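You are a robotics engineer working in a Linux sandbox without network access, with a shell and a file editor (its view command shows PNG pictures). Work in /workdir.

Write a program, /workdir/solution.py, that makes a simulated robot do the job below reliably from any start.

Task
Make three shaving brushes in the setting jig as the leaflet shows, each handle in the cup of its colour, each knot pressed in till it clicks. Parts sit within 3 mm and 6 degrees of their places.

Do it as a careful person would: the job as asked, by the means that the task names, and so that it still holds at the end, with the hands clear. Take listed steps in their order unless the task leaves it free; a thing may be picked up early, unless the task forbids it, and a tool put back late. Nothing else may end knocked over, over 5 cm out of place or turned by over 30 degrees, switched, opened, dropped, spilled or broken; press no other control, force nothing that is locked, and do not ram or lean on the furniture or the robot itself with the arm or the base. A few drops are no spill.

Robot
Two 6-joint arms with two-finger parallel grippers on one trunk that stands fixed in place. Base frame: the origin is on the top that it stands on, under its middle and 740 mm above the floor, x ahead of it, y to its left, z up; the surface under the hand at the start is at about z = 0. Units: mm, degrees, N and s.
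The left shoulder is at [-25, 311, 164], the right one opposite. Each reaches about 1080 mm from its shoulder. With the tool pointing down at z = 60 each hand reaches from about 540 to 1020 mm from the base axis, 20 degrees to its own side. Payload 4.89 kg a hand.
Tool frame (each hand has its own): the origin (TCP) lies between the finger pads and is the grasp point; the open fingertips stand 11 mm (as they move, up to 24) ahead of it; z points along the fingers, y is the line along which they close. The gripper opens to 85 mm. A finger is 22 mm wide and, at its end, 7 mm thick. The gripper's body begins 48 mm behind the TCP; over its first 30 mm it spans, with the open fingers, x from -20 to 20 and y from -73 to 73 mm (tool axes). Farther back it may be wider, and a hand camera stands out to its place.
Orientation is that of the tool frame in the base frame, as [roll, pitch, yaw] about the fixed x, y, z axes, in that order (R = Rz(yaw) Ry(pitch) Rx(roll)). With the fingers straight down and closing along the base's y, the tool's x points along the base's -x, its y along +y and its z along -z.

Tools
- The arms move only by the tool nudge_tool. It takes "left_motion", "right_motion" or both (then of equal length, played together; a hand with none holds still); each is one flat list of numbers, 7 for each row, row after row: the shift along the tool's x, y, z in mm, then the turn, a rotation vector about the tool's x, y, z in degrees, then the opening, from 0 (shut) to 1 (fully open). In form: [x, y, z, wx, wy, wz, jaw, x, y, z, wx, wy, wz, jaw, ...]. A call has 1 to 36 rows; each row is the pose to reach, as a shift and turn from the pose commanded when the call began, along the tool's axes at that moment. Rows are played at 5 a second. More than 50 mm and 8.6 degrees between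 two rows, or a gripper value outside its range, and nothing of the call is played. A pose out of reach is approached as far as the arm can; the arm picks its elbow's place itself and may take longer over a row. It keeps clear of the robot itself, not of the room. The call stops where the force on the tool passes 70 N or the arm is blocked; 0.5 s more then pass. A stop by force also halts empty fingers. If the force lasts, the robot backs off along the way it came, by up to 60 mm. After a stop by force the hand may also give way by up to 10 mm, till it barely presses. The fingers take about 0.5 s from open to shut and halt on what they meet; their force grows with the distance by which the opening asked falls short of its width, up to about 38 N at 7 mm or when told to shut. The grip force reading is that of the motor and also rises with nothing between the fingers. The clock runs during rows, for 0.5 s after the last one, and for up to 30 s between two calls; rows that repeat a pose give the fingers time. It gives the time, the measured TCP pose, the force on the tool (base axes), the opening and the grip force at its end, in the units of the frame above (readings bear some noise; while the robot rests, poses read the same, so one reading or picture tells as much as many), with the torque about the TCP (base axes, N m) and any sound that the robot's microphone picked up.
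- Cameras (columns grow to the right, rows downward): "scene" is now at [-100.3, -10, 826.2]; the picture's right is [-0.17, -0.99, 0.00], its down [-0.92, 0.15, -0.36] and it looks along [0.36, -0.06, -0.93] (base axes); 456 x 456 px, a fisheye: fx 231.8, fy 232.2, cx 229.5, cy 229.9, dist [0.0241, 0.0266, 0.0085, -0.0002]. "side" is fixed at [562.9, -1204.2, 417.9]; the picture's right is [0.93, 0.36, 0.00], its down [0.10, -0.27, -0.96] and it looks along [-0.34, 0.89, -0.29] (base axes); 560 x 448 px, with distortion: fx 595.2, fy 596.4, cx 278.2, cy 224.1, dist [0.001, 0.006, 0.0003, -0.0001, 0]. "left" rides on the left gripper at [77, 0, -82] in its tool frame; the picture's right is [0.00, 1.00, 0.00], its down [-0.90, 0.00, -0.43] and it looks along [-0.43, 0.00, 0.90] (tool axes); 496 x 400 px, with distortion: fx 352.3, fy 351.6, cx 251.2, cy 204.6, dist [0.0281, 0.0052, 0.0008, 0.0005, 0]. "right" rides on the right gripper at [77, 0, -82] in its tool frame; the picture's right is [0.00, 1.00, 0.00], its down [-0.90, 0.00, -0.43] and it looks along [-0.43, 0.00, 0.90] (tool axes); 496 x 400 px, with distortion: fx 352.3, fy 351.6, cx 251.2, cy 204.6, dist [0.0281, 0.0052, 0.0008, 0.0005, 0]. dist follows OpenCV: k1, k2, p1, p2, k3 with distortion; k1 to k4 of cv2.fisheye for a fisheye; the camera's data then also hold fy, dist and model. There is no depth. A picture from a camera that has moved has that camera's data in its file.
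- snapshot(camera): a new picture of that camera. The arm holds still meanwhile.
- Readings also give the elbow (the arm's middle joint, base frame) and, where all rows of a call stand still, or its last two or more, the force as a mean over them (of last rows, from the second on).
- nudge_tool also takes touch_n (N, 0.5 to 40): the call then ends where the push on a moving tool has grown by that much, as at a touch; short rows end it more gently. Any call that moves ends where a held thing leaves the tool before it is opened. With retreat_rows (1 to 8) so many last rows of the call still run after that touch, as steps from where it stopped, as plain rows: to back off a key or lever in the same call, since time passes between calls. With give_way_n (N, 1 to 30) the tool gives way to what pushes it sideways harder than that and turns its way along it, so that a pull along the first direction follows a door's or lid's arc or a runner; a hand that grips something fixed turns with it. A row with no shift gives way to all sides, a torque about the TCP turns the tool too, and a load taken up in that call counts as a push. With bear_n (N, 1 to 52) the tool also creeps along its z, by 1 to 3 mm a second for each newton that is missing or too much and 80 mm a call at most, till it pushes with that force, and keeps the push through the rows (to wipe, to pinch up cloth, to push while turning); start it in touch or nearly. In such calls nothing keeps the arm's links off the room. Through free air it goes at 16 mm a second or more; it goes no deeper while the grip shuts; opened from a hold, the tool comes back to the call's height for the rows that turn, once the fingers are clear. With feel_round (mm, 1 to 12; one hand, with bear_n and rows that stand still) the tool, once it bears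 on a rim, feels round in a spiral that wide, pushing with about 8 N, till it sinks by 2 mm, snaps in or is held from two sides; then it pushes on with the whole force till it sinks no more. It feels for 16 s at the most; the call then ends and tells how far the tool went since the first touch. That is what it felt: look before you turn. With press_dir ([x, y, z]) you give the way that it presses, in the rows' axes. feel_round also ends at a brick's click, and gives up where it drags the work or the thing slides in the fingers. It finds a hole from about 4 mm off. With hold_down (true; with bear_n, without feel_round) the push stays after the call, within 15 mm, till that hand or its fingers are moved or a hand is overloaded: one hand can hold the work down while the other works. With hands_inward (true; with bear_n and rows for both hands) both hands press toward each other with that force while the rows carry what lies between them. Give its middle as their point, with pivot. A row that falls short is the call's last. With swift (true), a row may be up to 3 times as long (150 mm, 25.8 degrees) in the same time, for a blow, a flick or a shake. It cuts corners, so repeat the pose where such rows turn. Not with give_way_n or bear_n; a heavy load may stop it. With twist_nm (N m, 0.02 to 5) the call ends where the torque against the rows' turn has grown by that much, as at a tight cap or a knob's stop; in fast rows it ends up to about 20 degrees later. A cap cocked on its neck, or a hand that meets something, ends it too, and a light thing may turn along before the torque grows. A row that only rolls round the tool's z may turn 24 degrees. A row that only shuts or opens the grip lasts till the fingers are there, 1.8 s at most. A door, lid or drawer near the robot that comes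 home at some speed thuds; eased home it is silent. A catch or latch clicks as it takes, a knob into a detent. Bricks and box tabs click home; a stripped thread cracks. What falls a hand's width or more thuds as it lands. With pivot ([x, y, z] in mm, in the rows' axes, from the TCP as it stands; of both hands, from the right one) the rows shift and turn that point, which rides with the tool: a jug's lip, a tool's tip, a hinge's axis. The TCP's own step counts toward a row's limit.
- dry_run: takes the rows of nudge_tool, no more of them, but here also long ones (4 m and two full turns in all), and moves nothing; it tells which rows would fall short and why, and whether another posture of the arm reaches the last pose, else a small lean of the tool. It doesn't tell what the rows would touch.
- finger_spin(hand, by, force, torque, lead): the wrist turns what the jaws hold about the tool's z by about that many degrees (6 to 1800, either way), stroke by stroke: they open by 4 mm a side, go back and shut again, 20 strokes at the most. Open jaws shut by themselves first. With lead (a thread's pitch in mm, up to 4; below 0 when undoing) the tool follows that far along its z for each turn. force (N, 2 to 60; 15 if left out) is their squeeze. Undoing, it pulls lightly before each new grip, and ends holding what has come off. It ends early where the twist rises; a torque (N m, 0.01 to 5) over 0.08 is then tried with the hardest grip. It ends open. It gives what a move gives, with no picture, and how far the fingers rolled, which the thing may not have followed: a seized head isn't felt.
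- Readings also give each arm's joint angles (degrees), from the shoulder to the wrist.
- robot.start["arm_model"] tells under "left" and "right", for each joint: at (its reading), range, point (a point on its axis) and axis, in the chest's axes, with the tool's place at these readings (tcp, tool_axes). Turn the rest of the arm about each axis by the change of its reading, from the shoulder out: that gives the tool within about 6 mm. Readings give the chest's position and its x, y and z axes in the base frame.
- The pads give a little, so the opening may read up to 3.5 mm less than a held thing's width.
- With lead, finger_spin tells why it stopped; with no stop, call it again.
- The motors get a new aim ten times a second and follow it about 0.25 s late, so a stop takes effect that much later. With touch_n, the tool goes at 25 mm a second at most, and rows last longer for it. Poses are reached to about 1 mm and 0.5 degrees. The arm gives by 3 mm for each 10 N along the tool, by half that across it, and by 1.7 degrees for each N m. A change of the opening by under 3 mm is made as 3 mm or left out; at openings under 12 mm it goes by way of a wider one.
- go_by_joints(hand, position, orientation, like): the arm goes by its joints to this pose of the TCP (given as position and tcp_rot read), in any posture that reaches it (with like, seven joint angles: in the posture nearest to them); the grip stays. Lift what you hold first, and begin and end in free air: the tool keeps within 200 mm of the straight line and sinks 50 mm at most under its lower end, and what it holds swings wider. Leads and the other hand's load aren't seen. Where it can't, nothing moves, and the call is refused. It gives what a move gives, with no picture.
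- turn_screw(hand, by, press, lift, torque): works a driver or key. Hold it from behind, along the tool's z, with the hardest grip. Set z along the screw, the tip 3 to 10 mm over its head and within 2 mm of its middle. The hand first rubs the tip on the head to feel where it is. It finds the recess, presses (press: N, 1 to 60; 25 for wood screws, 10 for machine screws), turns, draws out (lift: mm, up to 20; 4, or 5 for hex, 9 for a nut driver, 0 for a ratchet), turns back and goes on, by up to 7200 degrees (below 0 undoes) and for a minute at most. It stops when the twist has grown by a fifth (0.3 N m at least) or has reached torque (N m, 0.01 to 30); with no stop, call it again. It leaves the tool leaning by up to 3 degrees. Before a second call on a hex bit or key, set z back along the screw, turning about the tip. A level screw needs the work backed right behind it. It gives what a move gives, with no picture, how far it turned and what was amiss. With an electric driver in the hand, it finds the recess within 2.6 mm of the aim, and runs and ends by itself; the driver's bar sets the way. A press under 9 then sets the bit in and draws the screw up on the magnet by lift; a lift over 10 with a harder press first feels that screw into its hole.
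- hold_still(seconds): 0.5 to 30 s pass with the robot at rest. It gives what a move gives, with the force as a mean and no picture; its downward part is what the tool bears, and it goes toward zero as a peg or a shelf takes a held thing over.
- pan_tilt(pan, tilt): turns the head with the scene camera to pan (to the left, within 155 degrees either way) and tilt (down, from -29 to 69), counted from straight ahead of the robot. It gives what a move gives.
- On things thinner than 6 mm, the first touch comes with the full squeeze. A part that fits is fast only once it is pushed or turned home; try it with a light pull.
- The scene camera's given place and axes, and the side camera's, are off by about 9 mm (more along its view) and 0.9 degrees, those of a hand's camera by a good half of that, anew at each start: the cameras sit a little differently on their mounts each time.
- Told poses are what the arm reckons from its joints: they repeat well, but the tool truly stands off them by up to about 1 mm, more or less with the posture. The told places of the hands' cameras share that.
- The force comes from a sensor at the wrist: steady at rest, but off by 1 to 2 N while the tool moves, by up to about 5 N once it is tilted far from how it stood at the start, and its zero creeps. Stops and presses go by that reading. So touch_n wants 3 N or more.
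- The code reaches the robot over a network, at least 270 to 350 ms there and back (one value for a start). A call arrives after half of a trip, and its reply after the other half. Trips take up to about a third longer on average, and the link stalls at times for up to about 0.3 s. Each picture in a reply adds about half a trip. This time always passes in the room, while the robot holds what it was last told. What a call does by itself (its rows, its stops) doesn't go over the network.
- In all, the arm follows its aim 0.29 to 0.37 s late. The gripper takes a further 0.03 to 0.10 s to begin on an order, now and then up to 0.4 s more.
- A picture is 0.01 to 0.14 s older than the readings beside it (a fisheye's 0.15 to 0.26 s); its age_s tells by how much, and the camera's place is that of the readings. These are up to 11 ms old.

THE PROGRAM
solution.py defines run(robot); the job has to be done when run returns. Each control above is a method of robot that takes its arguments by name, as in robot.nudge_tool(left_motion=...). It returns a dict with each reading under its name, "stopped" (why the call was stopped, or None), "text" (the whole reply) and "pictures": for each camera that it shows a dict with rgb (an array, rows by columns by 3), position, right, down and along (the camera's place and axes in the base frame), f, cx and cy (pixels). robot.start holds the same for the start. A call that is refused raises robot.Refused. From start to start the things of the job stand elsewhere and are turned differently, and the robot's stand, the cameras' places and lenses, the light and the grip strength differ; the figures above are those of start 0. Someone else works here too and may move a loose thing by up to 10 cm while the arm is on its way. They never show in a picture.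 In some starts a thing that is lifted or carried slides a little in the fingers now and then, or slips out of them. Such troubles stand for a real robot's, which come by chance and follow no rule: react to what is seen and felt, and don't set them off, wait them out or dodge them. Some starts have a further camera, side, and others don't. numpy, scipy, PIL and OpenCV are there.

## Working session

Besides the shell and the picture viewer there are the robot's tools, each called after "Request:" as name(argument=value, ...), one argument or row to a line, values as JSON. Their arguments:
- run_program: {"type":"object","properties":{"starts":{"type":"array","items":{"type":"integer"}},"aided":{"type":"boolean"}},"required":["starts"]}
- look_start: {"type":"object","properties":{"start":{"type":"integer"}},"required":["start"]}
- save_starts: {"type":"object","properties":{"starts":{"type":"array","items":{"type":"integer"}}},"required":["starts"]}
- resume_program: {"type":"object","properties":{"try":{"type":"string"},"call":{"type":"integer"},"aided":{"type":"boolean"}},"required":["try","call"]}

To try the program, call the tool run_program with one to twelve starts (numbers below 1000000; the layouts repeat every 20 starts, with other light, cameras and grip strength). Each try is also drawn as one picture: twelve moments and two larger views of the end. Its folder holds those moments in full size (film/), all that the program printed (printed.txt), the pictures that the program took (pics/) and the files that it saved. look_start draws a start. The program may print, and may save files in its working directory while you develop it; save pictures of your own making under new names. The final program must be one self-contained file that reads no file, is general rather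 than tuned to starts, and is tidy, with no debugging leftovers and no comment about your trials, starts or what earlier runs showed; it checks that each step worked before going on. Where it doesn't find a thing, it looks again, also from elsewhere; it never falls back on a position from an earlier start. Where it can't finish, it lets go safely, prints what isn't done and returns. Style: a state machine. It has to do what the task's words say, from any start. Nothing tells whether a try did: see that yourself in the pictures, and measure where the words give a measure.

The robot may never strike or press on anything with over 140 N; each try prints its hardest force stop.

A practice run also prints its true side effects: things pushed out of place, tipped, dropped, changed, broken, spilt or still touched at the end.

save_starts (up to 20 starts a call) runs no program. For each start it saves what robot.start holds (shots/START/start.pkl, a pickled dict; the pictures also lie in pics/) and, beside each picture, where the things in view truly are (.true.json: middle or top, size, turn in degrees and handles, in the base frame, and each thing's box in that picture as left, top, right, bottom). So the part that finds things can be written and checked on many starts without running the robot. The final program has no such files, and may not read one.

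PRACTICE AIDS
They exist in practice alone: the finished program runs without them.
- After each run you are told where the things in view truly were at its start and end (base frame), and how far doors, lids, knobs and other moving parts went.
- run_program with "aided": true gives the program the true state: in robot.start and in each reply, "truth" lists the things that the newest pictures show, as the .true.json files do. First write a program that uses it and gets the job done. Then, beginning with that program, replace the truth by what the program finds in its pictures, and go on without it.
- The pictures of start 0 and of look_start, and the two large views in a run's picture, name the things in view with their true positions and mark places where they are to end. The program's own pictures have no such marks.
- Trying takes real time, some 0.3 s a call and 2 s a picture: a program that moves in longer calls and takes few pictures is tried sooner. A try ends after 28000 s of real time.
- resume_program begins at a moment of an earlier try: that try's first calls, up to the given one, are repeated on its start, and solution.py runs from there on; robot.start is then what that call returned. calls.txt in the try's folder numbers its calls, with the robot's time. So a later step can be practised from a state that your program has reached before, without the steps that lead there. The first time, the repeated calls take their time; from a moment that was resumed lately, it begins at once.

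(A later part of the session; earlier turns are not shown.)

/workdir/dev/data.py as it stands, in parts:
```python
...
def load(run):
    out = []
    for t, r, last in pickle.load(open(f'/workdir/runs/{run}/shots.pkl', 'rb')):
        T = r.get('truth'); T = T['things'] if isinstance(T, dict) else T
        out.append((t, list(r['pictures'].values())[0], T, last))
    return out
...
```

View /workdir/v/a.png

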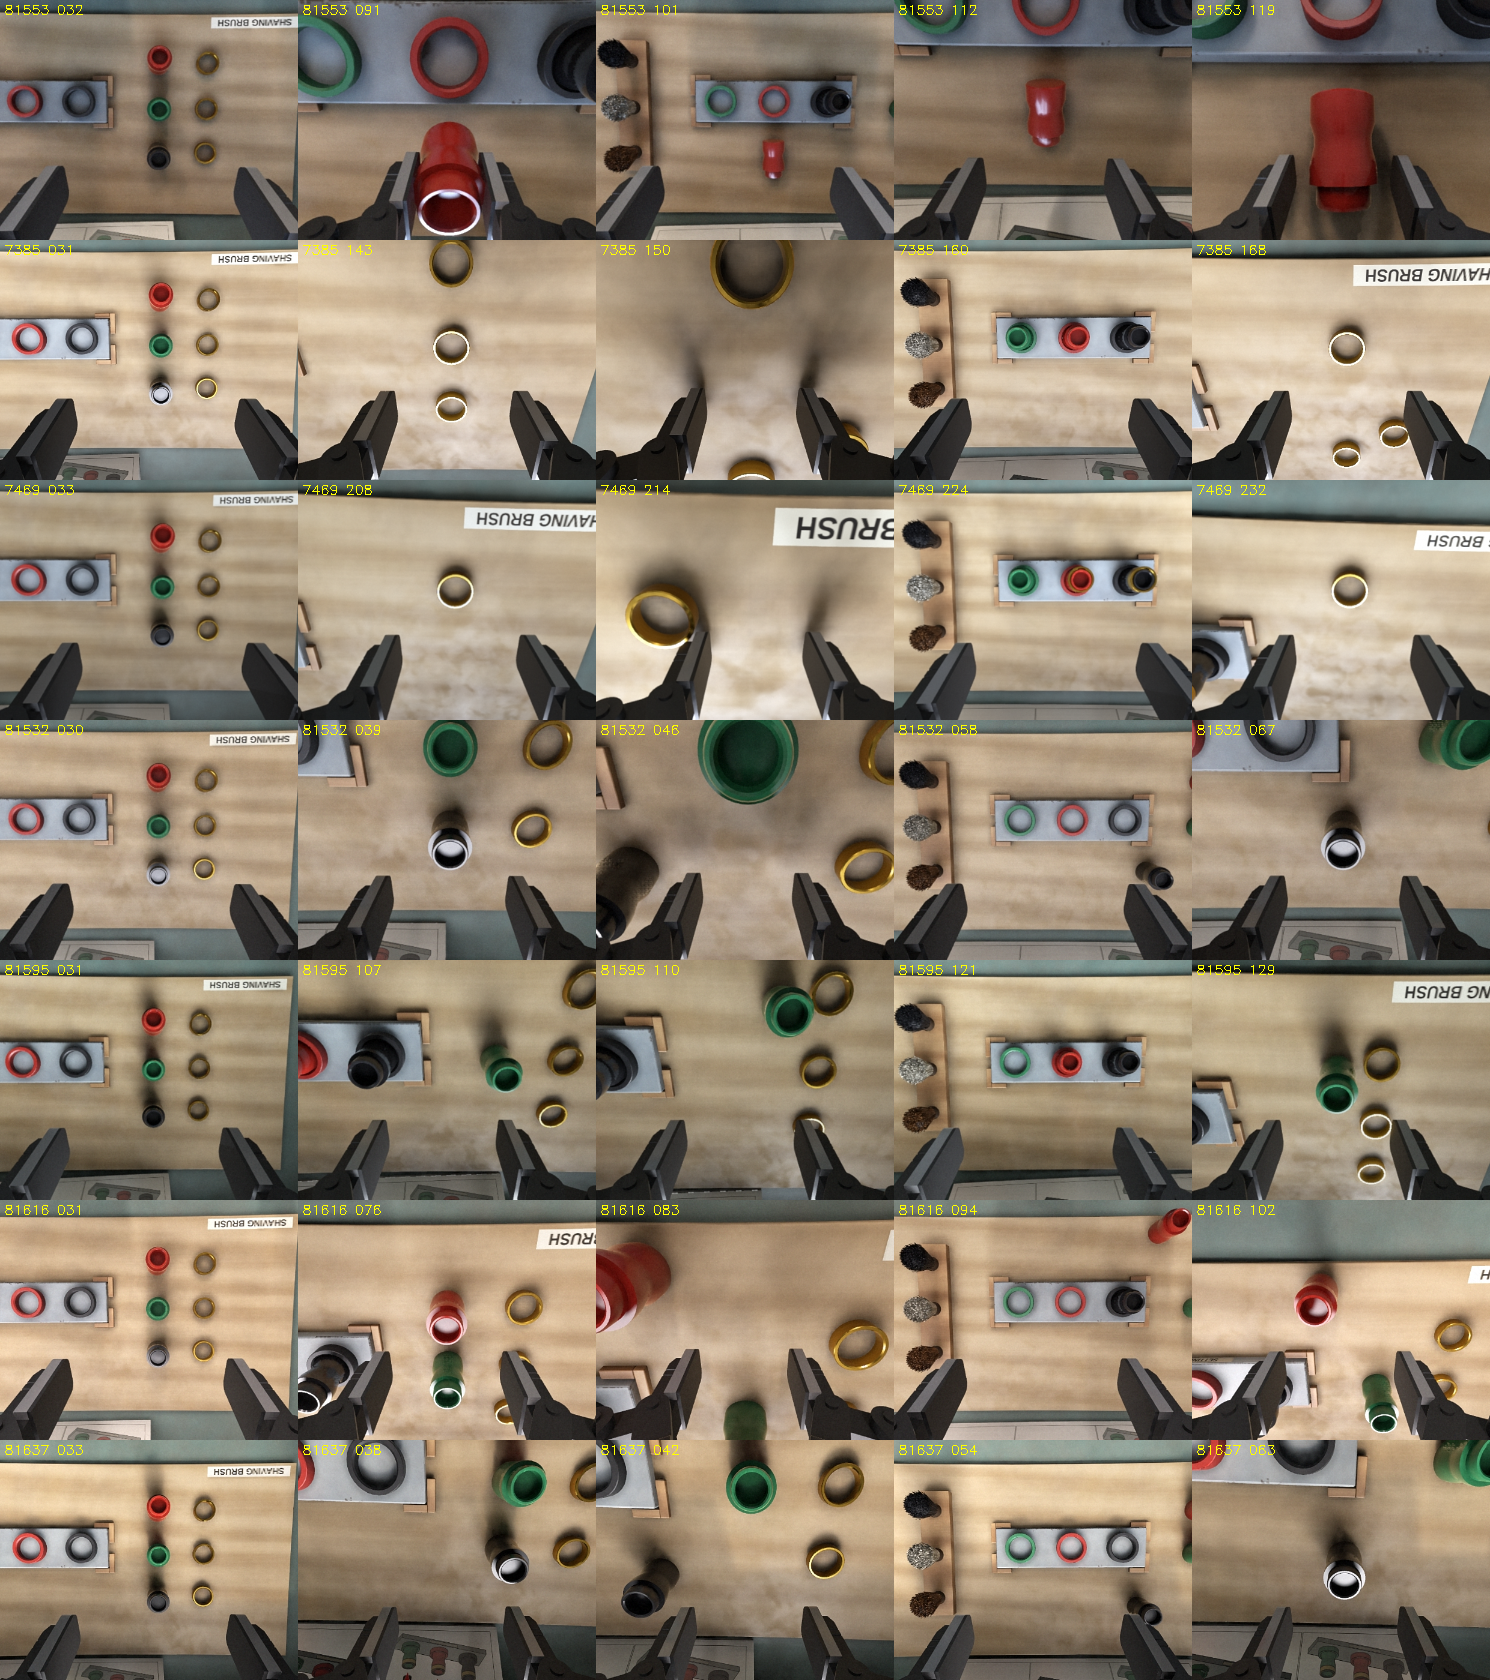

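Request:
run_program(
  starts=[240000,351102,462203,573305,684408,795510,806613,917715,128816,239918,340019,451107],
)

```text
start 240000: the program ran to its end; ended at 513 s after 326 calls; force stops 0; side effects: none; picture: runs/022_start240000/film.png
truly, at the start (base frame, mm): black handle middle [390.0, -180.0, 37.0], turned -90.0 degrees; brass collar middle [250.0, -105.0, 14.0], turned -90.0 degrees; red handle middle [250.0, -180.0, 37.0], turned -90.0 degrees; brass collar middle [320.0, -105.0, 14.0], turned -90.0 degrees; green handle middle [320.0, -180.0, 37.0], turned -90.0 degrees; brass collar middle [390.0, -105.0, 14.0], turned -90.0 degrees; white bristle knot middle [320.0, -595.0, 42.0], turned -90.0 degrees; brown bristle knot middle [390.0, -595.0, 42.0], turned -90.0 degrees; black bristle knot middle [250.0, -595.0, 42.0], turned -90.0 degrees; leaflet middle [610.0, -345.0, 133.0], turned -91.0 degrees; setting jig middle [310.0, -380.0, 21.0], turned -90.0 degrees; shaving brush kit board middle [335.0, -380.0, 11.0], turned -90.0 degrees
truly, at the end (base frame, mm): black handle middle [309.0, -300.0, 49.0], turned -89.0 degrees; brass collar middle [309.0, -460.0, 70.0], turned -90.0 degrees; red handle middle [309.0, -380.0, 49.0], turned -90.0 degrees; brass collar middle [309.0, -380.0, 70.0], turned -88.0 degrees; green handle middle [310.0, -460.0, 49.0], turned -84.0 degrees; brass collar middle [309.0, -300.0, 70.0], turned -90.0 degrees; white bristle knot middle [309.0, -300.0, 98.0], turned -78.0 degrees; brown bristle knot middle [309.0, -380.0, 98.0], turned -90.0 degrees; black bristle knot middle [310.0, -460.0, 98.0], turned -90.0 degrees; setting jig middle [310.0, -380.0, 21.0], turned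 -90.0 degrees; shaving brush kit board middle [335.0, -380.0, 11.0], turned -90.0 degrees; leaflet middle [610.0, -345.0, 133.0], turned -91.0 degrees
carry: stopped in row 1 (right hand): the held thing left the tool; the commanded pose is now the measured one

start 351102: the program ran to its end; ended at 556 s after 331 calls; force stops 0; side effects: none; picture: runs/022_start351102/film.png
truly, at the start (base frame, mm): black handle middle [390.0, -180.0, 37.0], turned -90.0 degrees; brass collar middle [250.0, -105.0, 14.0], turned -90.0 degrees; red handle middle [250.0, -180.0, 37.0], turned -90.0 degrees; brass collar middle [320.0, -105.0, 14.0], turned -90.0 degrees; green handle middle [320.0, -180.0, 37.0], turned -90.0 degrees; brass collar middle [390.0, -105.0, 14.0], turned -90.0 degrees; white bristle knot middle [320.0, -595.0, 42.0], turned -90.0 degrees; brown bristle knot middle [390.0, -595.0, 42.0], turned -90.0 degrees; black bristle knot middle [250.0, -595.0, 42.0], turned -90.0 degrees; setting jig middle [310.0, -380.0, 21.0], turned -90.0 degrees; shaving brush kit board middle [335.0, -380.0, 11.0], turned -90.0 degrees; leaflet middle [607.0, -386.0, 133.0], turned -89.0 degrees
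truly, at the end (base frame, mm): black handle middle [310.0, -300.0, 49.0], turned -90.0 degrees; brass collar middle [311.0, -380.0, 70.0], turned -90.0 degrees; red handle middle [311.0, -380.0, 49.0], turned -90.0 degrees; brass collar middle [310.0, -301.0, 70.0], turned -75.0 degrees; green handle middle [310.0, -459.0, 49.0], turned -90.0 degrees; brass collar middle [310.0, -460.0, 70.0], turned -87.0 degrees; white bristle knot middle [310.0, -300.0, 98.0], turned -90.0 degrees; brown bristle knot middle [311.0, -380.0, 98.0], turned -90.0 degrees; black bristle knot middle [310.0, -459.0, 98.0], turned -90.0 degrees; setting jig middle [310.0, -380.0, 21.0], turned -90.0 degrees; shaving brush kit board middle [335.0, -380.0, 11.0], turned -90.0 degrees; leaflet middle [607.0, -386.0, 133.0], turned -89.0 degrees
grasp: the collar is not between the fingers

start 462203: the program ran to its end; ended at 488 s after 316 calls; force stops 0; side effects: none; picture: runs/022_start462203/film.png
truly, at the start (base frame, mm): black handle middle [390.0, -180.0, 37.0], turned -90.0 degrees; brass collar middle [250.0, -105.0, 14.0], turned -90.0 degrees; red handle middle [250.0, -180.0, 37.0], turned -90.0 degrees; brass collar middle [320.0, -105.0, 14.0], turned -90.0 degrees; green handle middle [320.0, -180.0, 37.0], turned -90.0 degrees; brass collar middle [390.0, -105.0, 14.0], turned -90.0 degrees; white bristle knot middle [320.0, -595.0, 42.0], turned -90.0 degrees; brown bristle knot middle [390.0, -595.0, 42.0], turned -90.0 degrees; black bristle knot middle [250.0, -595.0, 42.0], turned -90.0 degrees; blue work t-shirt middle [107.0, -1003.0, 44.0], its own corners (two of the hem, then the upper outer ends) [[116.0, -1097.0, 3.0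], [89.0, -993.0, 2.0], [236.0, -1084.0, 12.0], [48.0, -1072.0, 1.0]], the middle of its top edge [140.0, -893.0, 5.0], 12% lying open
truly, at the end (base frame, mm): black handle middle [309.0, -301.0, 49.0], turned -90.0 degrees; brass collar middle [309.0, -461.0, 70.0], turned -90.0 degrees; red handle middle [309.0, -380.0, 49.0], turned -91.0 degrees; brass collar middle [309.0, -380.0, 70.0], turned -90.0 degrees; green handle middle [309.0, -461.0, 49.0], turned -99.0 degrees; brass collar middle [309.0, -301.0, 70.0], turned -90.0 degrees; white bristle knot middle [309.0, -301.0, 98.0], turned -90.0 degrees; brown bristle knot middle [309.0, -380.0, 98.0], turned -90.0 degrees; black bristle knot middle [309.0, -461.0, 98.0], turned -90.0 degrees; setting jig middle [310.0, -380.0, 21.0], turned -90.0 degrees; shaving brush kit board middle [335.0, -380.0, 11.0], turned -90.0 degrees; leaflet middle [616.0, -392.0, 133.0], turned -90.0 degrees
approach: the green handle is no longer where it was seen

start 573305: the program ran to its end; ended at 515 s after 328 calls; force stops 0; side effects: none; picture: runs/022_start573305/film.png
truly, at the start (base frame, mm): black handle middle [390.0, -180.0, 37.0], turned -90.0 degrees; brass collar middle [250.0, -105.0, 14.0], turned -90.0 degrees; red handle middle [250.0, -180.0, 37.0], turned -90.0 degrees; brass collar middle [320.0, -105.0, 14.0], turned -90.0 degrees; green handle middle [320.0, -180.0, 37.0], turned -90.0 degrees; brass collar middle [390.0, -105.0, 14.0], turned -90.0 degrees; white bristle knot middle [320.0, -595.0, 42.0], turned -90.0 degrees; brown bristle knot middle [390.0, -595.0, 42.0], turned -90.0 degrees; black bristle knot middle [250.0, -595.0, 42.0], turned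 -90.0 degrees; blue work t-shirt middle [107.0, -1003.0, 44.0], its own corners (two of the hem, then the upper outer ends) [[116.0, -1097.0, 3.0], [89.0, -993.0, 2.0], [236.0, -1084.0, 12.0], [48.0, -1072.0, 1.0]], the middle of its top edge [140.0, -893.0, 5.0], 12% lying open; setting jig middle [310.0, -380.0, 21.0], turned -90.0 degrees; shaving brush kit board middle [335.0, -380.0, 11.0], turned -90.0 degrees
truly, at the end (base frame, mm): black handle middle [310.0, -300.0, 49.0], turned -81.0 degrees; brass collar middle [310.0, -460.0, 70.0], turned -88.0 degrees; red handle middle [310.0, -379.0, 49.0], turned -90.0 degrees; brass collar middle [310.0, -379.0, 70.0], turned -90.0 degrees; green handle middle [310.0, -460.0, 49.0], turned -90.0 degrees; brass collar middle [310.0, -301.0, 70.0], turned -90.0 degrees; white bristle knot middle [310.0, -300.0, 98.0], turned -90.0 degrees; brown bristle knot middle [310.0, -379.0, 98.0], turned -90.0 degrees; black bristle knot middle [310.0, -460.0, 98.0], turned -90.0 degrees; setting jig middle [310.0, -380.0, 21.0], turned -90.0 degrees; shaving brush kit board middle [335.0, -380.0, 11.0], turned -90.0 degrees; leaflet middle [608.0, -422.0, 133.0], turned -88.0 degrees

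start 684408: the program ran to its end; ended at 496 s after 316 calls; force stops 0; side effects: none; picture: runs/022_start684408/film.png
truly, at the start (base frame, mm): black handle middle [390.0, -180.0, 37.0], turned -90.0 degrees; brass collar middle [250.0, -105.0, 14.0], turned -90.0 degrees; red handle middle [250.0, -180.0, 37.0], turned -90.0 degrees; brass collar middle [320.0, -105.0, 14.0], turned -90.0 degrees; green handle middle [320.0, -180.0, 37.0], turned -90.0 degrees; brass collar middle [390.0, -105.0, 14.0], turned -90.0 degrees; white bristle knot middle [320.0, -595.0, 42.0], turned -90.0 degrees; brown bristle knot middle [390.0, -595.0, 42.0], turned -90.0 degrees; black bristle knot middle [250.0, -595.0, 42.0], turned -90.0 degrees; blue work t-shirt middle [107.0, -1003.0, 44.0], its own corners (two of the hem, then the upper outer ends) [[116.0, -1097.0, 3.0], [89.0, -993.0, 2.0], [236.0, -1084.0, 12.0], [48.0, -1072.0, 1.0]], the middle of its top edge [140.0, -893.0, 5.0], 12% lying open; setting jig middle [310.0, -380.0, 21.0], turned -90.0 degrees; leaflet middle [605.0, -382.0, 133.0], turned -89.0 degrees; shaving brush kit board middle [335.0, -380.0, 11.0], turned -90.0 degrees
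truly, at the end (base frame, mm): black handle middle [311.0, -301.0, 49.0], turned -90.0 degrees; brass collar middle [309.0, -380.0, 70.0], turned -89.0 degrees; red handle middle [310.0, -380.0, 49.0], turned -90.0 degrees; brass collar middle [309.0, -460.0, 70.0], turned -90.0 degrees; green handle middle [310.0, -460.0, 49.0], turned -90.0 degrees; brass collar middle [311.0, -301.0, 70.0], turned -89.0 degrees; white bristle knot middle [311.0, -301.0, 98.0], turned -90.0 degrees; brown bristle knot middle [310.0, -380.0, 98.0], turned -90.0 degrees; black bristle knot middle [310.0, -460.0, 98.0], turned -90.0 degrees; setting jig middle [310.0, -380.0, 21.0], turned -90.0 degrees; shaving brush kit board middle [335.0, -380.0, 11.0], turned -90.0 degrees; leaflet middle [605.0, -382.0, 133.0], turned -89.0 degrees
approach: the red handle is no longer where it was seen

start 795510: the program ran to its end; ended at 491 s after 301 calls; force stops 0; side effects: none; picture: runs/022_start795510/film.png
truly, at the start (base frame, mm): black handle middle [390.0, -180.0, 37.0], turned -90.0 degrees; brass collar middle [250.0, -105.0, 14.0], turned -90.0 degrees; red handle middle [250.0, -180.0, 37.0], turned -90.0 degrees; brass collar middle [320.0, -105.0, 14.0], turned -90.0 degrees; green handle middle [320.0, -180.0, 37.0], turned -90.0 degrees; brass collar middle [390.0, -105.0, 14.0], turned -90.0 degrees; white bristle knot middle [320.0, -595.0, 42.0], turned -90.0 degrees; brown bristle knot middle [390.0, -595.0, 42.0], turned -90.0 degrees; black bristle knot middle [250.0, -595.0, 42.0], turned -90.0 degrees; setting jig middle [310.0, -380.0, 21.0], turned -90.0 degrees; shaving brush kit board middle [335.0, -380.0, 11.0], turned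 -90.0 degrees; leaflet middle [612.0, -390.0, 133.0], turned -89.0 degrees
truly, at the end (base frame, mm): black handle middle [309.0, -300.0, 49.0], turned -90.0 degrees; brass collar middle [311.0, -460.0, 70.0], turned -90.0 degrees; red handle middle [310.0, -380.0, 49.0], turned -90.0 degrees; brass collar middle [310.0, -380.0, 70.0], turned -89.0 degrees; green handle middle [311.0, -460.0, 49.0], turned -90.0 degrees; brass collar middle [309.0, -301.0, 70.0], turned -89.0 degrees; white bristle knot middle [309.0, -300.0, 98.0], turned -90.0 degrees; brown bristle knot middle [310.0, -380.0, 98.0], turned -90.0 degrees; black bristle knot middle [311.0, -460.0, 98.0], turned -90.0 degrees; setting jig middle [310.0, -380.0, 21.0], turned -90.0 degrees; shaving brush kit board middle [335.0, -380.0, 11.0], turned -90.0 degrees; leaflet middle [612.0, -390.0, 133.0], turned -89.0 degrees

start 806613: the program ran to its end; ended at 480 s after 300 calls; force stops 0; side effects: none; picture: runs/022_start806613/film.png
truly, at the start (base frame, mm): black handle middle [390.0, -180.0, 37.0], turned -90.0 degrees; brass collar middle [250.0, -105.0, 14.0], turned -90.0 degrees; red handle middle [250.0, -180.0, 37.0], turned -90.0 degrees; brass collar middle [320.0, -105.0, 14.0], turned -90.0 degrees; green handle middle [320.0, -180.0, 37.0], turned -90.0 degrees; brass collar middle [390.0, -105.0, 14.0], turned -90.0 degrees; white bristle knot middle [320.0, -595.0, 42.0], turned -90.0 degrees; brown bristle knot middle [390.0, -595.0, 42.0], turned -90.0 degrees; black bristle knot middle [250.0, -595.0, 42.0], turned -90.0 degrees; setting jig middle [310.0, -380.0, 21.0], turned -90.0 degrees; shaving brush kit board middle [335.0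, -380.0, 11.0], turned -90.0 degrees; leaflet middle [612.0, -361.0, 133.0], turned -88.0 degrees
truly, at the end (base frame, mm): black handle middle [310.0, -301.0, 49.0], turned -90.0 degrees; brass collar middle [309.0, -461.0, 70.0], turned -90.0 degrees; red handle middle [309.0, -380.0, 49.0], turned -90.0 degrees; brass collar middle [309.0, -380.0, 70.0], turned -90.0 degrees; green handle middle [310.0, -460.0, 49.0], turned -90.0 degrees; brass collar middle [310.0, -301.0, 70.0], turned -90.0 degrees; white bristle knot middle [310.0, -301.0, 98.0], turned -90.0 degrees; brown bristle knot middle [309.0, -380.0, 98.0], turned -90.0 degrees; black bristle knot middle [310.0, -460.0, 98.0], turned -90.0 degrees; setting jig middle [310.0, -380.0, 21.0], turned -90.0 degrees; shaving brush kit board middle [335.0, -380.0, 11.0], turned -90.0 degrees; leaflet middle [612.0, -361.0, 133.0], turned -88.0 degrees

start 917715: the program ran to its end; ended at 538 s after 317 calls; force stops 0; side effects: none; picture: runs/022_start917715/film.png
truly, at the start (base frame, mm): black handle middle [390.0, -180.0, 37.0], turned -90.0 degrees; brass collar middle [250.0, -105.0, 14.0], turned -90.0 degrees; red handle middle [250.0, -180.0, 37.0], turned -90.0 degrees; brass collar middle [320.0, -105.0, 14.0], turned -90.0 degrees; green handle middle [320.0, -180.0, 37.0], turned -90.0 degrees; brass collar middle [390.0, -105.0, 14.0], turned -90.0 degrees; white bristle knot middle [320.0, -595.0, 42.0], turned -90.0 degrees; brown bristle knot middle [390.0, -595.0, 42.0], turned -90.0 degrees; black bristle knot middle [250.0, -595.0, 42.0], turned -90.0 degrees; leaflet middle [608.0, -359.0, 133.0], turned -88.0 degrees; blue work t-shirt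 middle [107.0, -1003.0, 44.0], its own corners (two of the hem, then the upper outer ends) [[116.0, -1097.0, 3.0], [89.0, -993.0, 2.0], [236.0, -1084.0, 12.0], [48.0, -1072.0, 1.0]], the middle of its top edge [140.0, -893.0, 5.0], 12% lying open; setting jig middle [310.0, -380.0, 21.0], turned -90.0 degrees; shaving brush kit board middle [335.0, -380.0, 11.0], turned -90.0 degrees
truly, at the end (base frame, mm): black handle middle [310.0, -300.0, 49.0], turned -97.0 degrees; brass collar middle [309.0, -460.0, 70.0], turned -90.0 degrees; red handle middle [310.0, -380.0, 49.0], turned -95.0 degrees; brass collar middle [310.0, -380.0, 70.0], turned -90.0 degrees; green handle middle [310.0, -460.0, 49.0], turned -97.0 degrees; brass collar middle [311.0, -300.0, 70.0], turned -89.0 degrees; white bristle knot middle [310.0, -300.0, 98.0], turned -90.0 degrees; brown bristle knot middle [310.0, -380.0, 98.0], turned -91.0 degrees; black bristle knot middle [310.0, -460.0, 98.0], turned -90.0 degrees; setting jig middle [310.0, -380.0, 21.0], turned -90.0 degrees; shaving brush kit board middle [335.0, -380.0, 11.0], turned -90.0 degrees; leaflet middle [608.0, -359.0, 133.0], turned -88.0 degrees
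approach: the black handle is no longer where it was seen

start 128816: the program ran to its end; ended at 450 s after 301 calls; force stops 0; side effects: none; picture: runs/022_start128816/film.png
truly, at the start (base frame, mm): black handle middle [390.0, -180.0, 37.0], turned -90.0 degrees; brass collar middle [250.0, -105.0, 14.0], turned -90.0 degrees; red handle middle [250.0, -180.0, 37.0], turned -90.0 degrees; brass collar middle [320.0, -105.0, 14.0], turned -90.0 degrees; green handle middle [320.0, -180.0, 37.0], turned -90.0 degrees; brass collar middle [390.0, -105.0, 14.0], turned -90.0 degrees; white bristle knot middle [320.0, -595.0, 42.0], turned -90.0 degrees; brown bristle knot middle [390.0, -595.0, 42.0], turned -90.0 degrees; black bristle knot middle [250.0, -595.0, 42.0], turned -90.0 degrees; setting jig middle [310.0, -380.0, 21.0], turned -90.0 degrees; shaving brush kit board middle [335.0, -380.0, 11.0], turned -90.0 degrees; leaflet middle [613.0, -401.0, 133.0], turned -89.0 degrees
truly, at the end (base frame, mm): black handle middle [309.0, -300.0, 49.0], turned -90.0 degrees; brass collar middle [309.0, -459.0, 70.0], turned -90.0 degrees; red handle middle [311.0, -380.0, 49.0], turned -90.0 degrees; brass collar middle [310.0, -380.0, 70.0], turned -90.0 degrees; green handle middle [310.0, -459.0, 49.0], turned -90.0 degrees; brass collar middle [309.0, -300.0, 70.0], turned -88.0 degrees; white bristle knot middle [309.0, -300.0, 98.0], turned -90.0 degrees; brown bristle knot middle [311.0, -380.0, 98.0], turned -90.0 degrees; black bristle knot middle [310.0, -459.0, 98.0], turned -94.0 degrees; setting jig middle [310.0, -380.0, 21.0], turned -90.0 degrees; shaving brush kit board middle [335.0, -380.0, 11.0],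 turned -90.0 degrees; leaflet middle [613.0, -401.0, 133.0], turned -89.0 degrees

start 239918: the program ran to its end; ended at 499 s after 308 calls; force stops 0; side effects: none; picture: runs/022_start239918/film.png
truly, at the start (base frame, mm): black handle middle [390.0, -180.0, 37.0], turned -90.0 degrees; brass collar middle [250.0, -105.0, 14.0], turned -90.0 degrees; red handle middle [250.0, -180.0, 37.0], turned -90.0 degrees; brass collar middle [320.0, -105.0, 14.0], turned -90.0 degrees; green handle middle [320.0, -180.0, 37.0], turned -90.0 degrees; brass collar middle [390.0, -105.0, 14.0], turned -90.0 degrees; white bristle knot middle [320.0, -595.0, 42.0], turned -90.0 degrees; brown bristle knot middle [390.0, -595.0, 42.0], turned -90.0 degrees; black bristle knot middle [250.0, -595.0, 42.0], turned -90.0 degrees; leaflet middle [600.0, -380.0, 133.0], turned -90.0 degrees; blue work t-shirt middle [107.0, -1003.0, 44.0], its own corners (two of the hem, then the upper outer ends) [[116.0, -1097.0, 3.0], [89.0, -993.0, 2.0], [236.0, -1084.0, 12.0], [48.0, -1072.0, 1.0]], the middle of its top edge [140.0, -893.0, 5.0], 12% lying open
truly, at the end (base frame, mm): black handle middle [309.0, -300.0, 49.0], turned -90.0 degrees; brass collar middle [310.0, -461.0, 70.0], turned -88.0 degrees; red handle middle [311.0, -380.0, 49.0], turned -90.0 degrees; brass collar middle [311.0, -380.0, 70.0], turned -88.0 degrees; green handle middle [310.0, -460.0, 49.0], turned -90.0 degrees; brass collar middle [310.0, -301.0, 70.0], turned -89.0 degrees; white bristle knot middle [309.0, -300.0, 98.0], turned -90.0 degrees; brown bristle knot middle [311.0, -380.0, 98.0], turned -90.0 degrees; black bristle knot middle [310.0, -460.0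, 98.0], turned -91.0 degrees; setting jig middle [310.0, -380.0, 21.0], turned -90.0 degrees; shaving brush kit board middle [335.0, -380.0, 11.0], turned -90.0 degrees; leaflet middle [600.0, -380.0, 133.0], turned -90.0 degrees

start 340019: the program ran to its end; ended at 607 s after 378 calls; force stops 0; side effects: none; picture: runs/022_start340019/film.png
truly, at the start (base frame, mm): black handle middle [390.0, -180.0, 37.0], turned -90.0 degrees; brass collar middle [250.0, -105.0, 14.0], turned -90.0 degrees; red handle middle [250.0, -180.0, 37.0], turned -90.0 degrees; brass collar middle [320.0, -105.0, 14.0], turned -90.0 degrees; green handle middle [320.0, -180.0, 37.0], turned -90.0 degrees; brass collar middle [390.0, -105.0, 14.0], turned -90.0 degrees; white bristle knot middle [320.0, -595.0, 42.0], turned -90.0 degrees; brown bristle knot middle [390.0, -595.0, 42.0], turned -90.0 degrees; black bristle knot middle [250.0, -595.0, 42.0], turned -90.0 degrees; blue work t-shirt middle [107.0, -1003.0, 44.0], its own corners (two of the hem, then the upper outer ends) [[116.0, -1097.0, 3.0], [89.0, -993.0, 2.0], [236.0, -1084.0, 12.0], [48.0, -1072.0, 1.0]], the middle of its top edge [140.0, -893.0, 5.0], 12% lying open; leaflet middle [600.0, -380.0, 133.0], turned -90.0 degrees
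truly, at the end (base frame, mm): black handle middle [310.0, -301.0, 49.0], turned -60.0 degrees; brass collar middle [309.0, -461.0, 70.0], turned -90.0 degrees; red handle middle [309.0, -380.0, 49.0], turned -90.0 degrees; brass collar middle [310.0, -300.0, 70.0], turned -90.0 degrees; green handle middle [309.0, -460.0, 49.0], turned -83.0 degrees; brass collar middle [309.0, -380.0, 70.0], turned -89.0 degrees; white bristle knot middle [310.0, -301.0, 98.0], turned -90.0 degrees; brown bristle knot middle [309.0, -380.0, 98.0], turned -47.0 degrees; black bristle knot middle [309.0, -460.0, 98.0], turned -90.0 degrees; setting jig middle [310.0, -380.0, 21.0], turned -90.0 degrees; shaving brush kit board middle [335.0, -380.0, 11.0], turned -90.0 degrees; leaflet middle [600.0, -380.0, 133.0], turned -90.0 degrees
approach: the black handle is no longer where it was seen

start 451107: the program ran to its end; ended at 463 s after 299 calls; force stops 0; side effects: none; picture: runs/022_start451107/film.png
truly, at the start (base frame, mm): black handle middle [390.0, -180.0, 37.0], turned -90.0 degrees; brass collar middle [250.0, -105.0, 14.0], turned -90.0 degrees; red handle middle [250.0, -180.0, 37.0], turned -90.0 degrees; brass collar middle [320.0, -105.0, 14.0], turned -90.0 degrees; green handle middle [320.0, -180.0, 37.0], turned -90.0 degrees; brass collar middle [390.0, -105.0, 14.0], turned -90.0 degrees; white bristle knot middle [320.0, -595.0, 42.0], turned -90.0 degrees; brown bristle knot middle [390.0, -595.0, 42.0], turned -90.0 degrees; black bristle knot middle [250.0, -595.0, 42.0], turned -90.0 degrees; blue work t-shirt middle [107.0, -1003.0, 44.0], its own corners (two of the hem, then the upper outer ends) [[116.0,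 -1097.0, 3.0], [89.0, -993.0, 2.0], [236.0, -1084.0, 12.0], [48.0, -1072.0, 1.0]], the middle of its top edge [140.0, -893.0, 5.0], 12% lying open
truly, at the end (base frame, mm): black handle middle [310.0, -301.0, 49.0], turned -90.0 degrees; brass collar middle [309.0, -460.0, 70.0], turned -90.0 degrees; red handle middle [310.0, -381.0, 49.0], turned -90.0 degrees; brass collar middle [310.0, -381.0, 70.0], turned -88.0 degrees; green handle middle [309.0, -460.0, 49.0], turned -91.0 degrees; brass collar middle [309.0, -301.0, 70.0], turned -89.0 degrees; white bristle knot middle [310.0, -301.0, 98.0], turned -90.0 degrees; brown bristle knot middle [310.0, -381.0, 98.0], turned -90.0 degrees; black bristle knot middle [309.0, -460.0, 98.0], turned -90.0 degrees; setting jig middle [310.0, -380.0, 21.0], turned -90.0 degrees; shaving brush kit board middle [335.0, -380.0, 11.0], turned -90.0 degrees; leaflet middle [605.0, -364.0, 133.0], turned -91.0 degrees
```

```bash
cd /workdir/runs && cat > ../dev/pm3.py <<'E'
import glob,json,numpy as np,os
# a letter for each picture: S survey, a approach, g grasp, A aim, c check
for d in sorted(glob.glob('/workdir/runs/02[012]_*')):
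    F=sorted(glob.glob(d+'/pics/*_right.json'))[1:]; out=''
    for i,f in enumerate(F):
        p=json.load(open(f))['position']
        near=any(abs(p[1]-y)<20 for y in(-300,-380,-460))
        out+= 'S' if p[2]>340 else 'A' if near and 272<p[0]<296 and p[2]>160 else 'c' if near and abs(p[0]-233)<6 and p[2]>225 else 'g' if p[2]<160 else 'a'
    s=out[9:]
    if len(s)!=47: print(os.path.basename(d),s.replace('c','c '))
E
python ../dev/pm3.py; cmp /workdir/solution.py 022_start451107/solution.py && echo same
```

```text
020_start7385 SSaagAc aagAc aagAc aagSSaagAc aagAc aagAc aagAc aagAc aagAc 
020_start7406 SSSaagAc aagAc aagAc aagAc aagAc aagAc aagAc aagAc aagAc 
020_start7469 SSaagAc aagAc aagAc aagAc aagAc aagSSaagAc aagAc aagAc aagAc 
021_start81532 SSaagSSaagAc aagAc aagAc aagAc aagAc aagAc aagAc aagAc aagAc 
021_start81553 SSaagAc aagASSaagaagAc aagAc aagAc aagAc aagAc aagAc aagAc aagAc 
021_start81595 SSaagAc aagAc aaSSaagAc aagAc aagAc aagAc aagAc aagAc aagAc 
021_start81616 SSaagAc aagSSaagAc aagAc aagAc aagAc aagAc aagAc aagAc aagAc 
021_start81637 SSaaSSaagAaaagAc aagAc aagAc aagAc aagAc aagAc aagAc aagAc 
022_start239918 SSaagAc aagAc aagAc aagAc aagAAc aagAc aagAc aagAc aagAc 
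022_start240000 SSaagAc aagAc aagAc aagAc aagSSaagAc aagAc aagAc aagAc aagAc 
022_start340019 SSaaSSaagAc aagAc aagAc aagAc aagAc aagAc aagAc aagaaaaaagaagAc aagAc 
022_start351102 SSaagAc aagAc aagAc aagSSSSSSaagAc aagAc aagAc aagAc aagAc aagAc 
022_start462203 SSaagAc aagAc aaSSaagAc aagAc aagAc aagAc aagAc aagAc aagAc 
022_start573305 SSSaagaagAc aagAc aagAc aagAc aagAc aagAc aagAc aagAc aagAc 
022_start684408 SSaagAc aaSSaagAc aagAc aagAc aagAc aagAc aagAc aagAc aagAc 
022_start917715 SSaaSSaagAc aagAc aagAc aagAc aagAc aagAc aagAc aagAc aagAc 
same
```

```bash
cd /workdir/runs && cat > ../dev/pm4.py <<'E'
import glob,cv2,numpy as np,json,sys
rows=[]
for arg in sys.argv[1:]:
    run,idx=arg.split(':'); F=sorted(glob.glob(f'/workdir/runs/{run}/pics/*_right.json'))[10:]
    r=[]
    for i in map(int,idx.split(',')):
        f=F[i]; im=cv2.resize(cv2.imread(f.replace('.json','.png')),(298,240)); cv2.putText(im,run[9:]+' '+f[-14:-11],(4,14),0,.45,(0,255,255),1); r.append(im)
        print(run,f[-14:-11],np.round(json.load(open(f))['position']).astype(int).tolist())
    rows.append(np.hstack(r))
cv2.imwrite('/workdir/v/a.png',np.vstack(rows))
E
python ../dev/pm4.py 022_start340019:41,42,43,44,45 022_start340019:46,47,48,49,50 022_start340019:51,52,53,54,55 022_start573305:1,4,5,7,8 022_start240000:23,24,25,26,28 022_start351102:18,19,20,21,27
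```

```text
022_start340019 288 [313, -539, 232]
022_start340019 291 [314, -594, 207]
022_start340019 297 [314, -594, 148]
022_start340019 316 [339, -434, 288]
022_start340019 319 [339, -379, 263]
022_start340019 323 [345, -427, 280]
022_start340019 326 [345, -371, 256]
022_start340019 330 [351, -423, 281]
022_start340019 333 [350, -368, 255]
022_start340019 340 [425, -341, 144]
022_start340019 354 [339, -404, 288]
022_start340019 357 [339, -348, 263]
022_start340019 363 [340, -351, 147]
022_start340019 370 [286, -379, 226]
022_start340019 385 [233, -379, 289]
022_start573305 031 [310, -190, 356]
022_start573305 043 [313, -180, 200]
022_start573305 051 [313, -180, 133]
022_start573305 075 [338, -321, 200]
022_start573305 082 [339, -321, 132]
022_start240000 177 [243, -106, 200]
022_start240000 184 [243, -107, 115]
022_start240000 195 [311, -191, 357]
022_start240000 197 [312, -420, 357]
022_start240000 205 [243, -107, 201]
022_start351102 146 [312, -104, 200]
022_start351102 153 [311, -104, 115]
022_start351102 160 [311, -191, 356]
022_start351102 163 [310, -421, 356]
022_start351102 180 [242, -105, 200]
```

View /workdir/v/a.png

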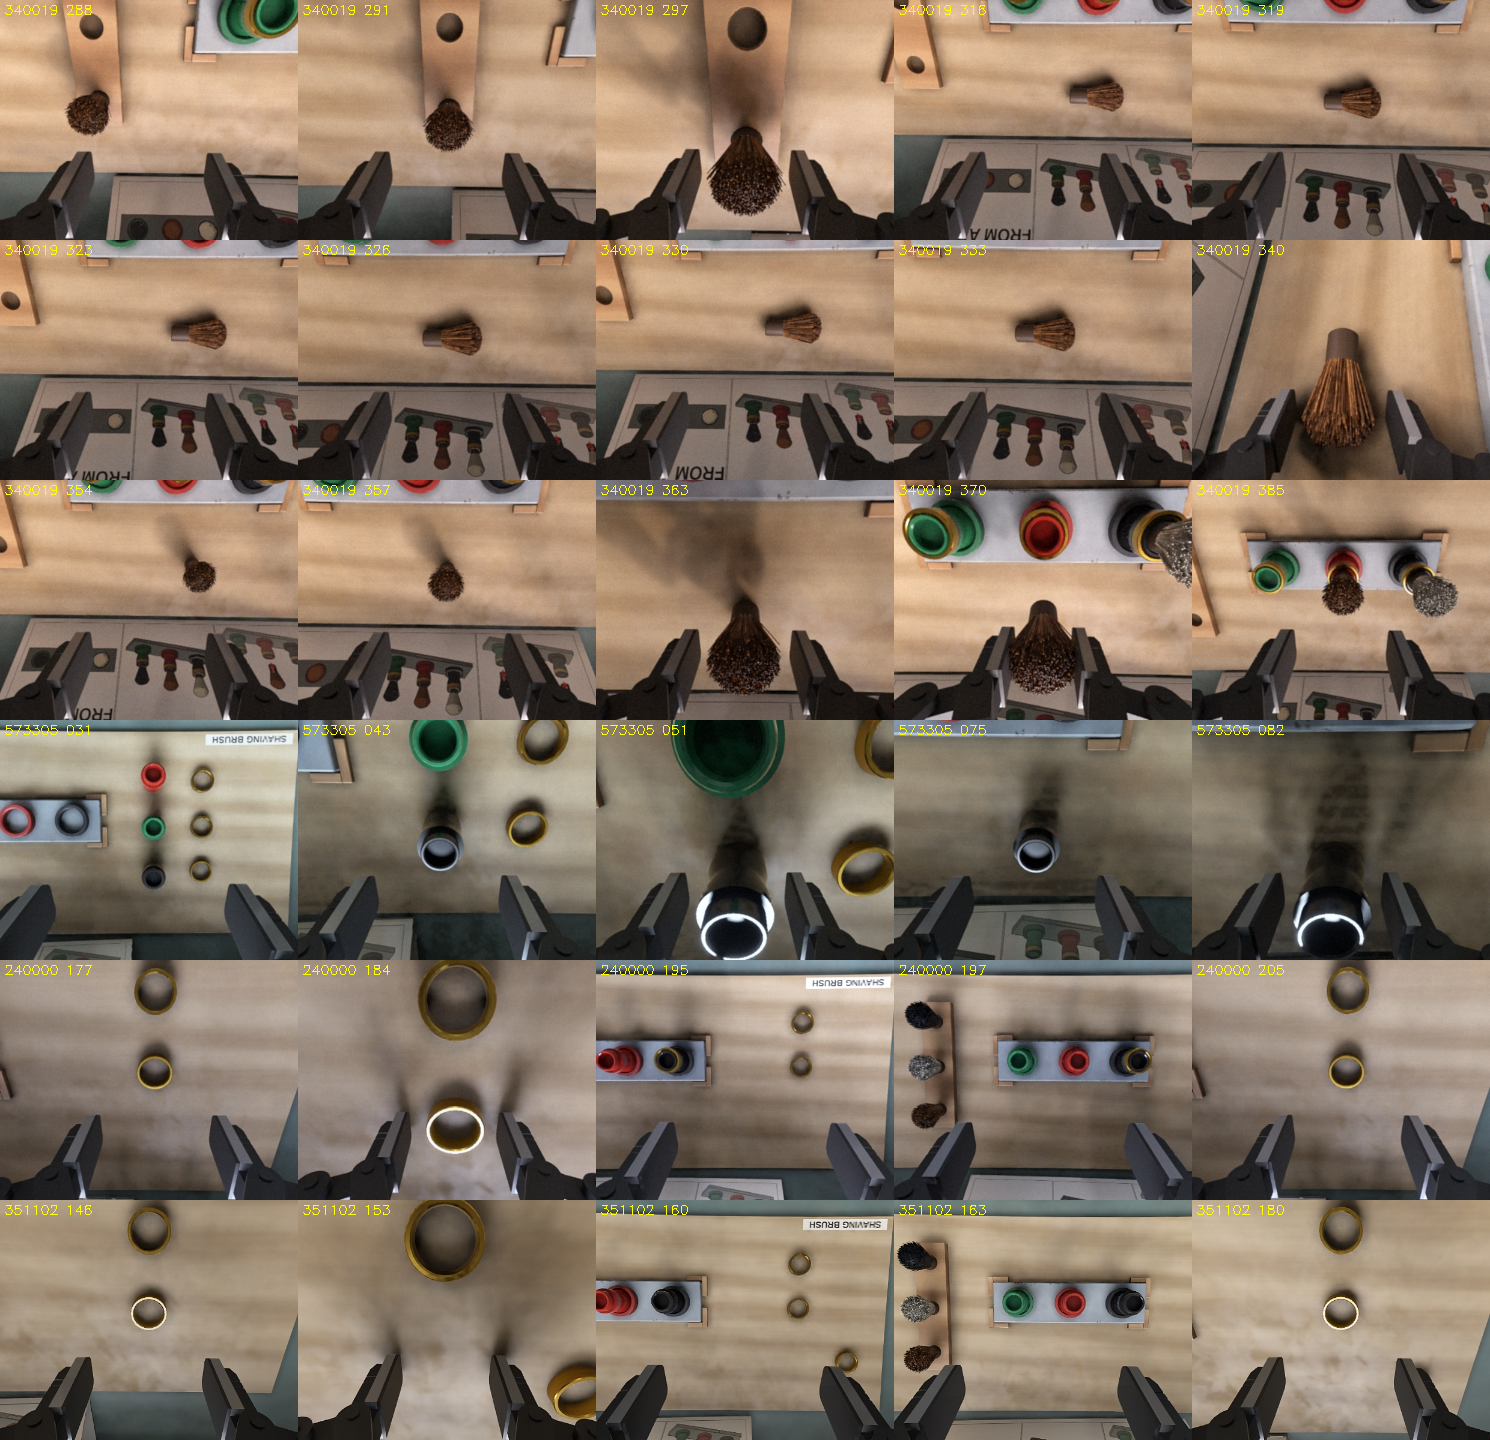

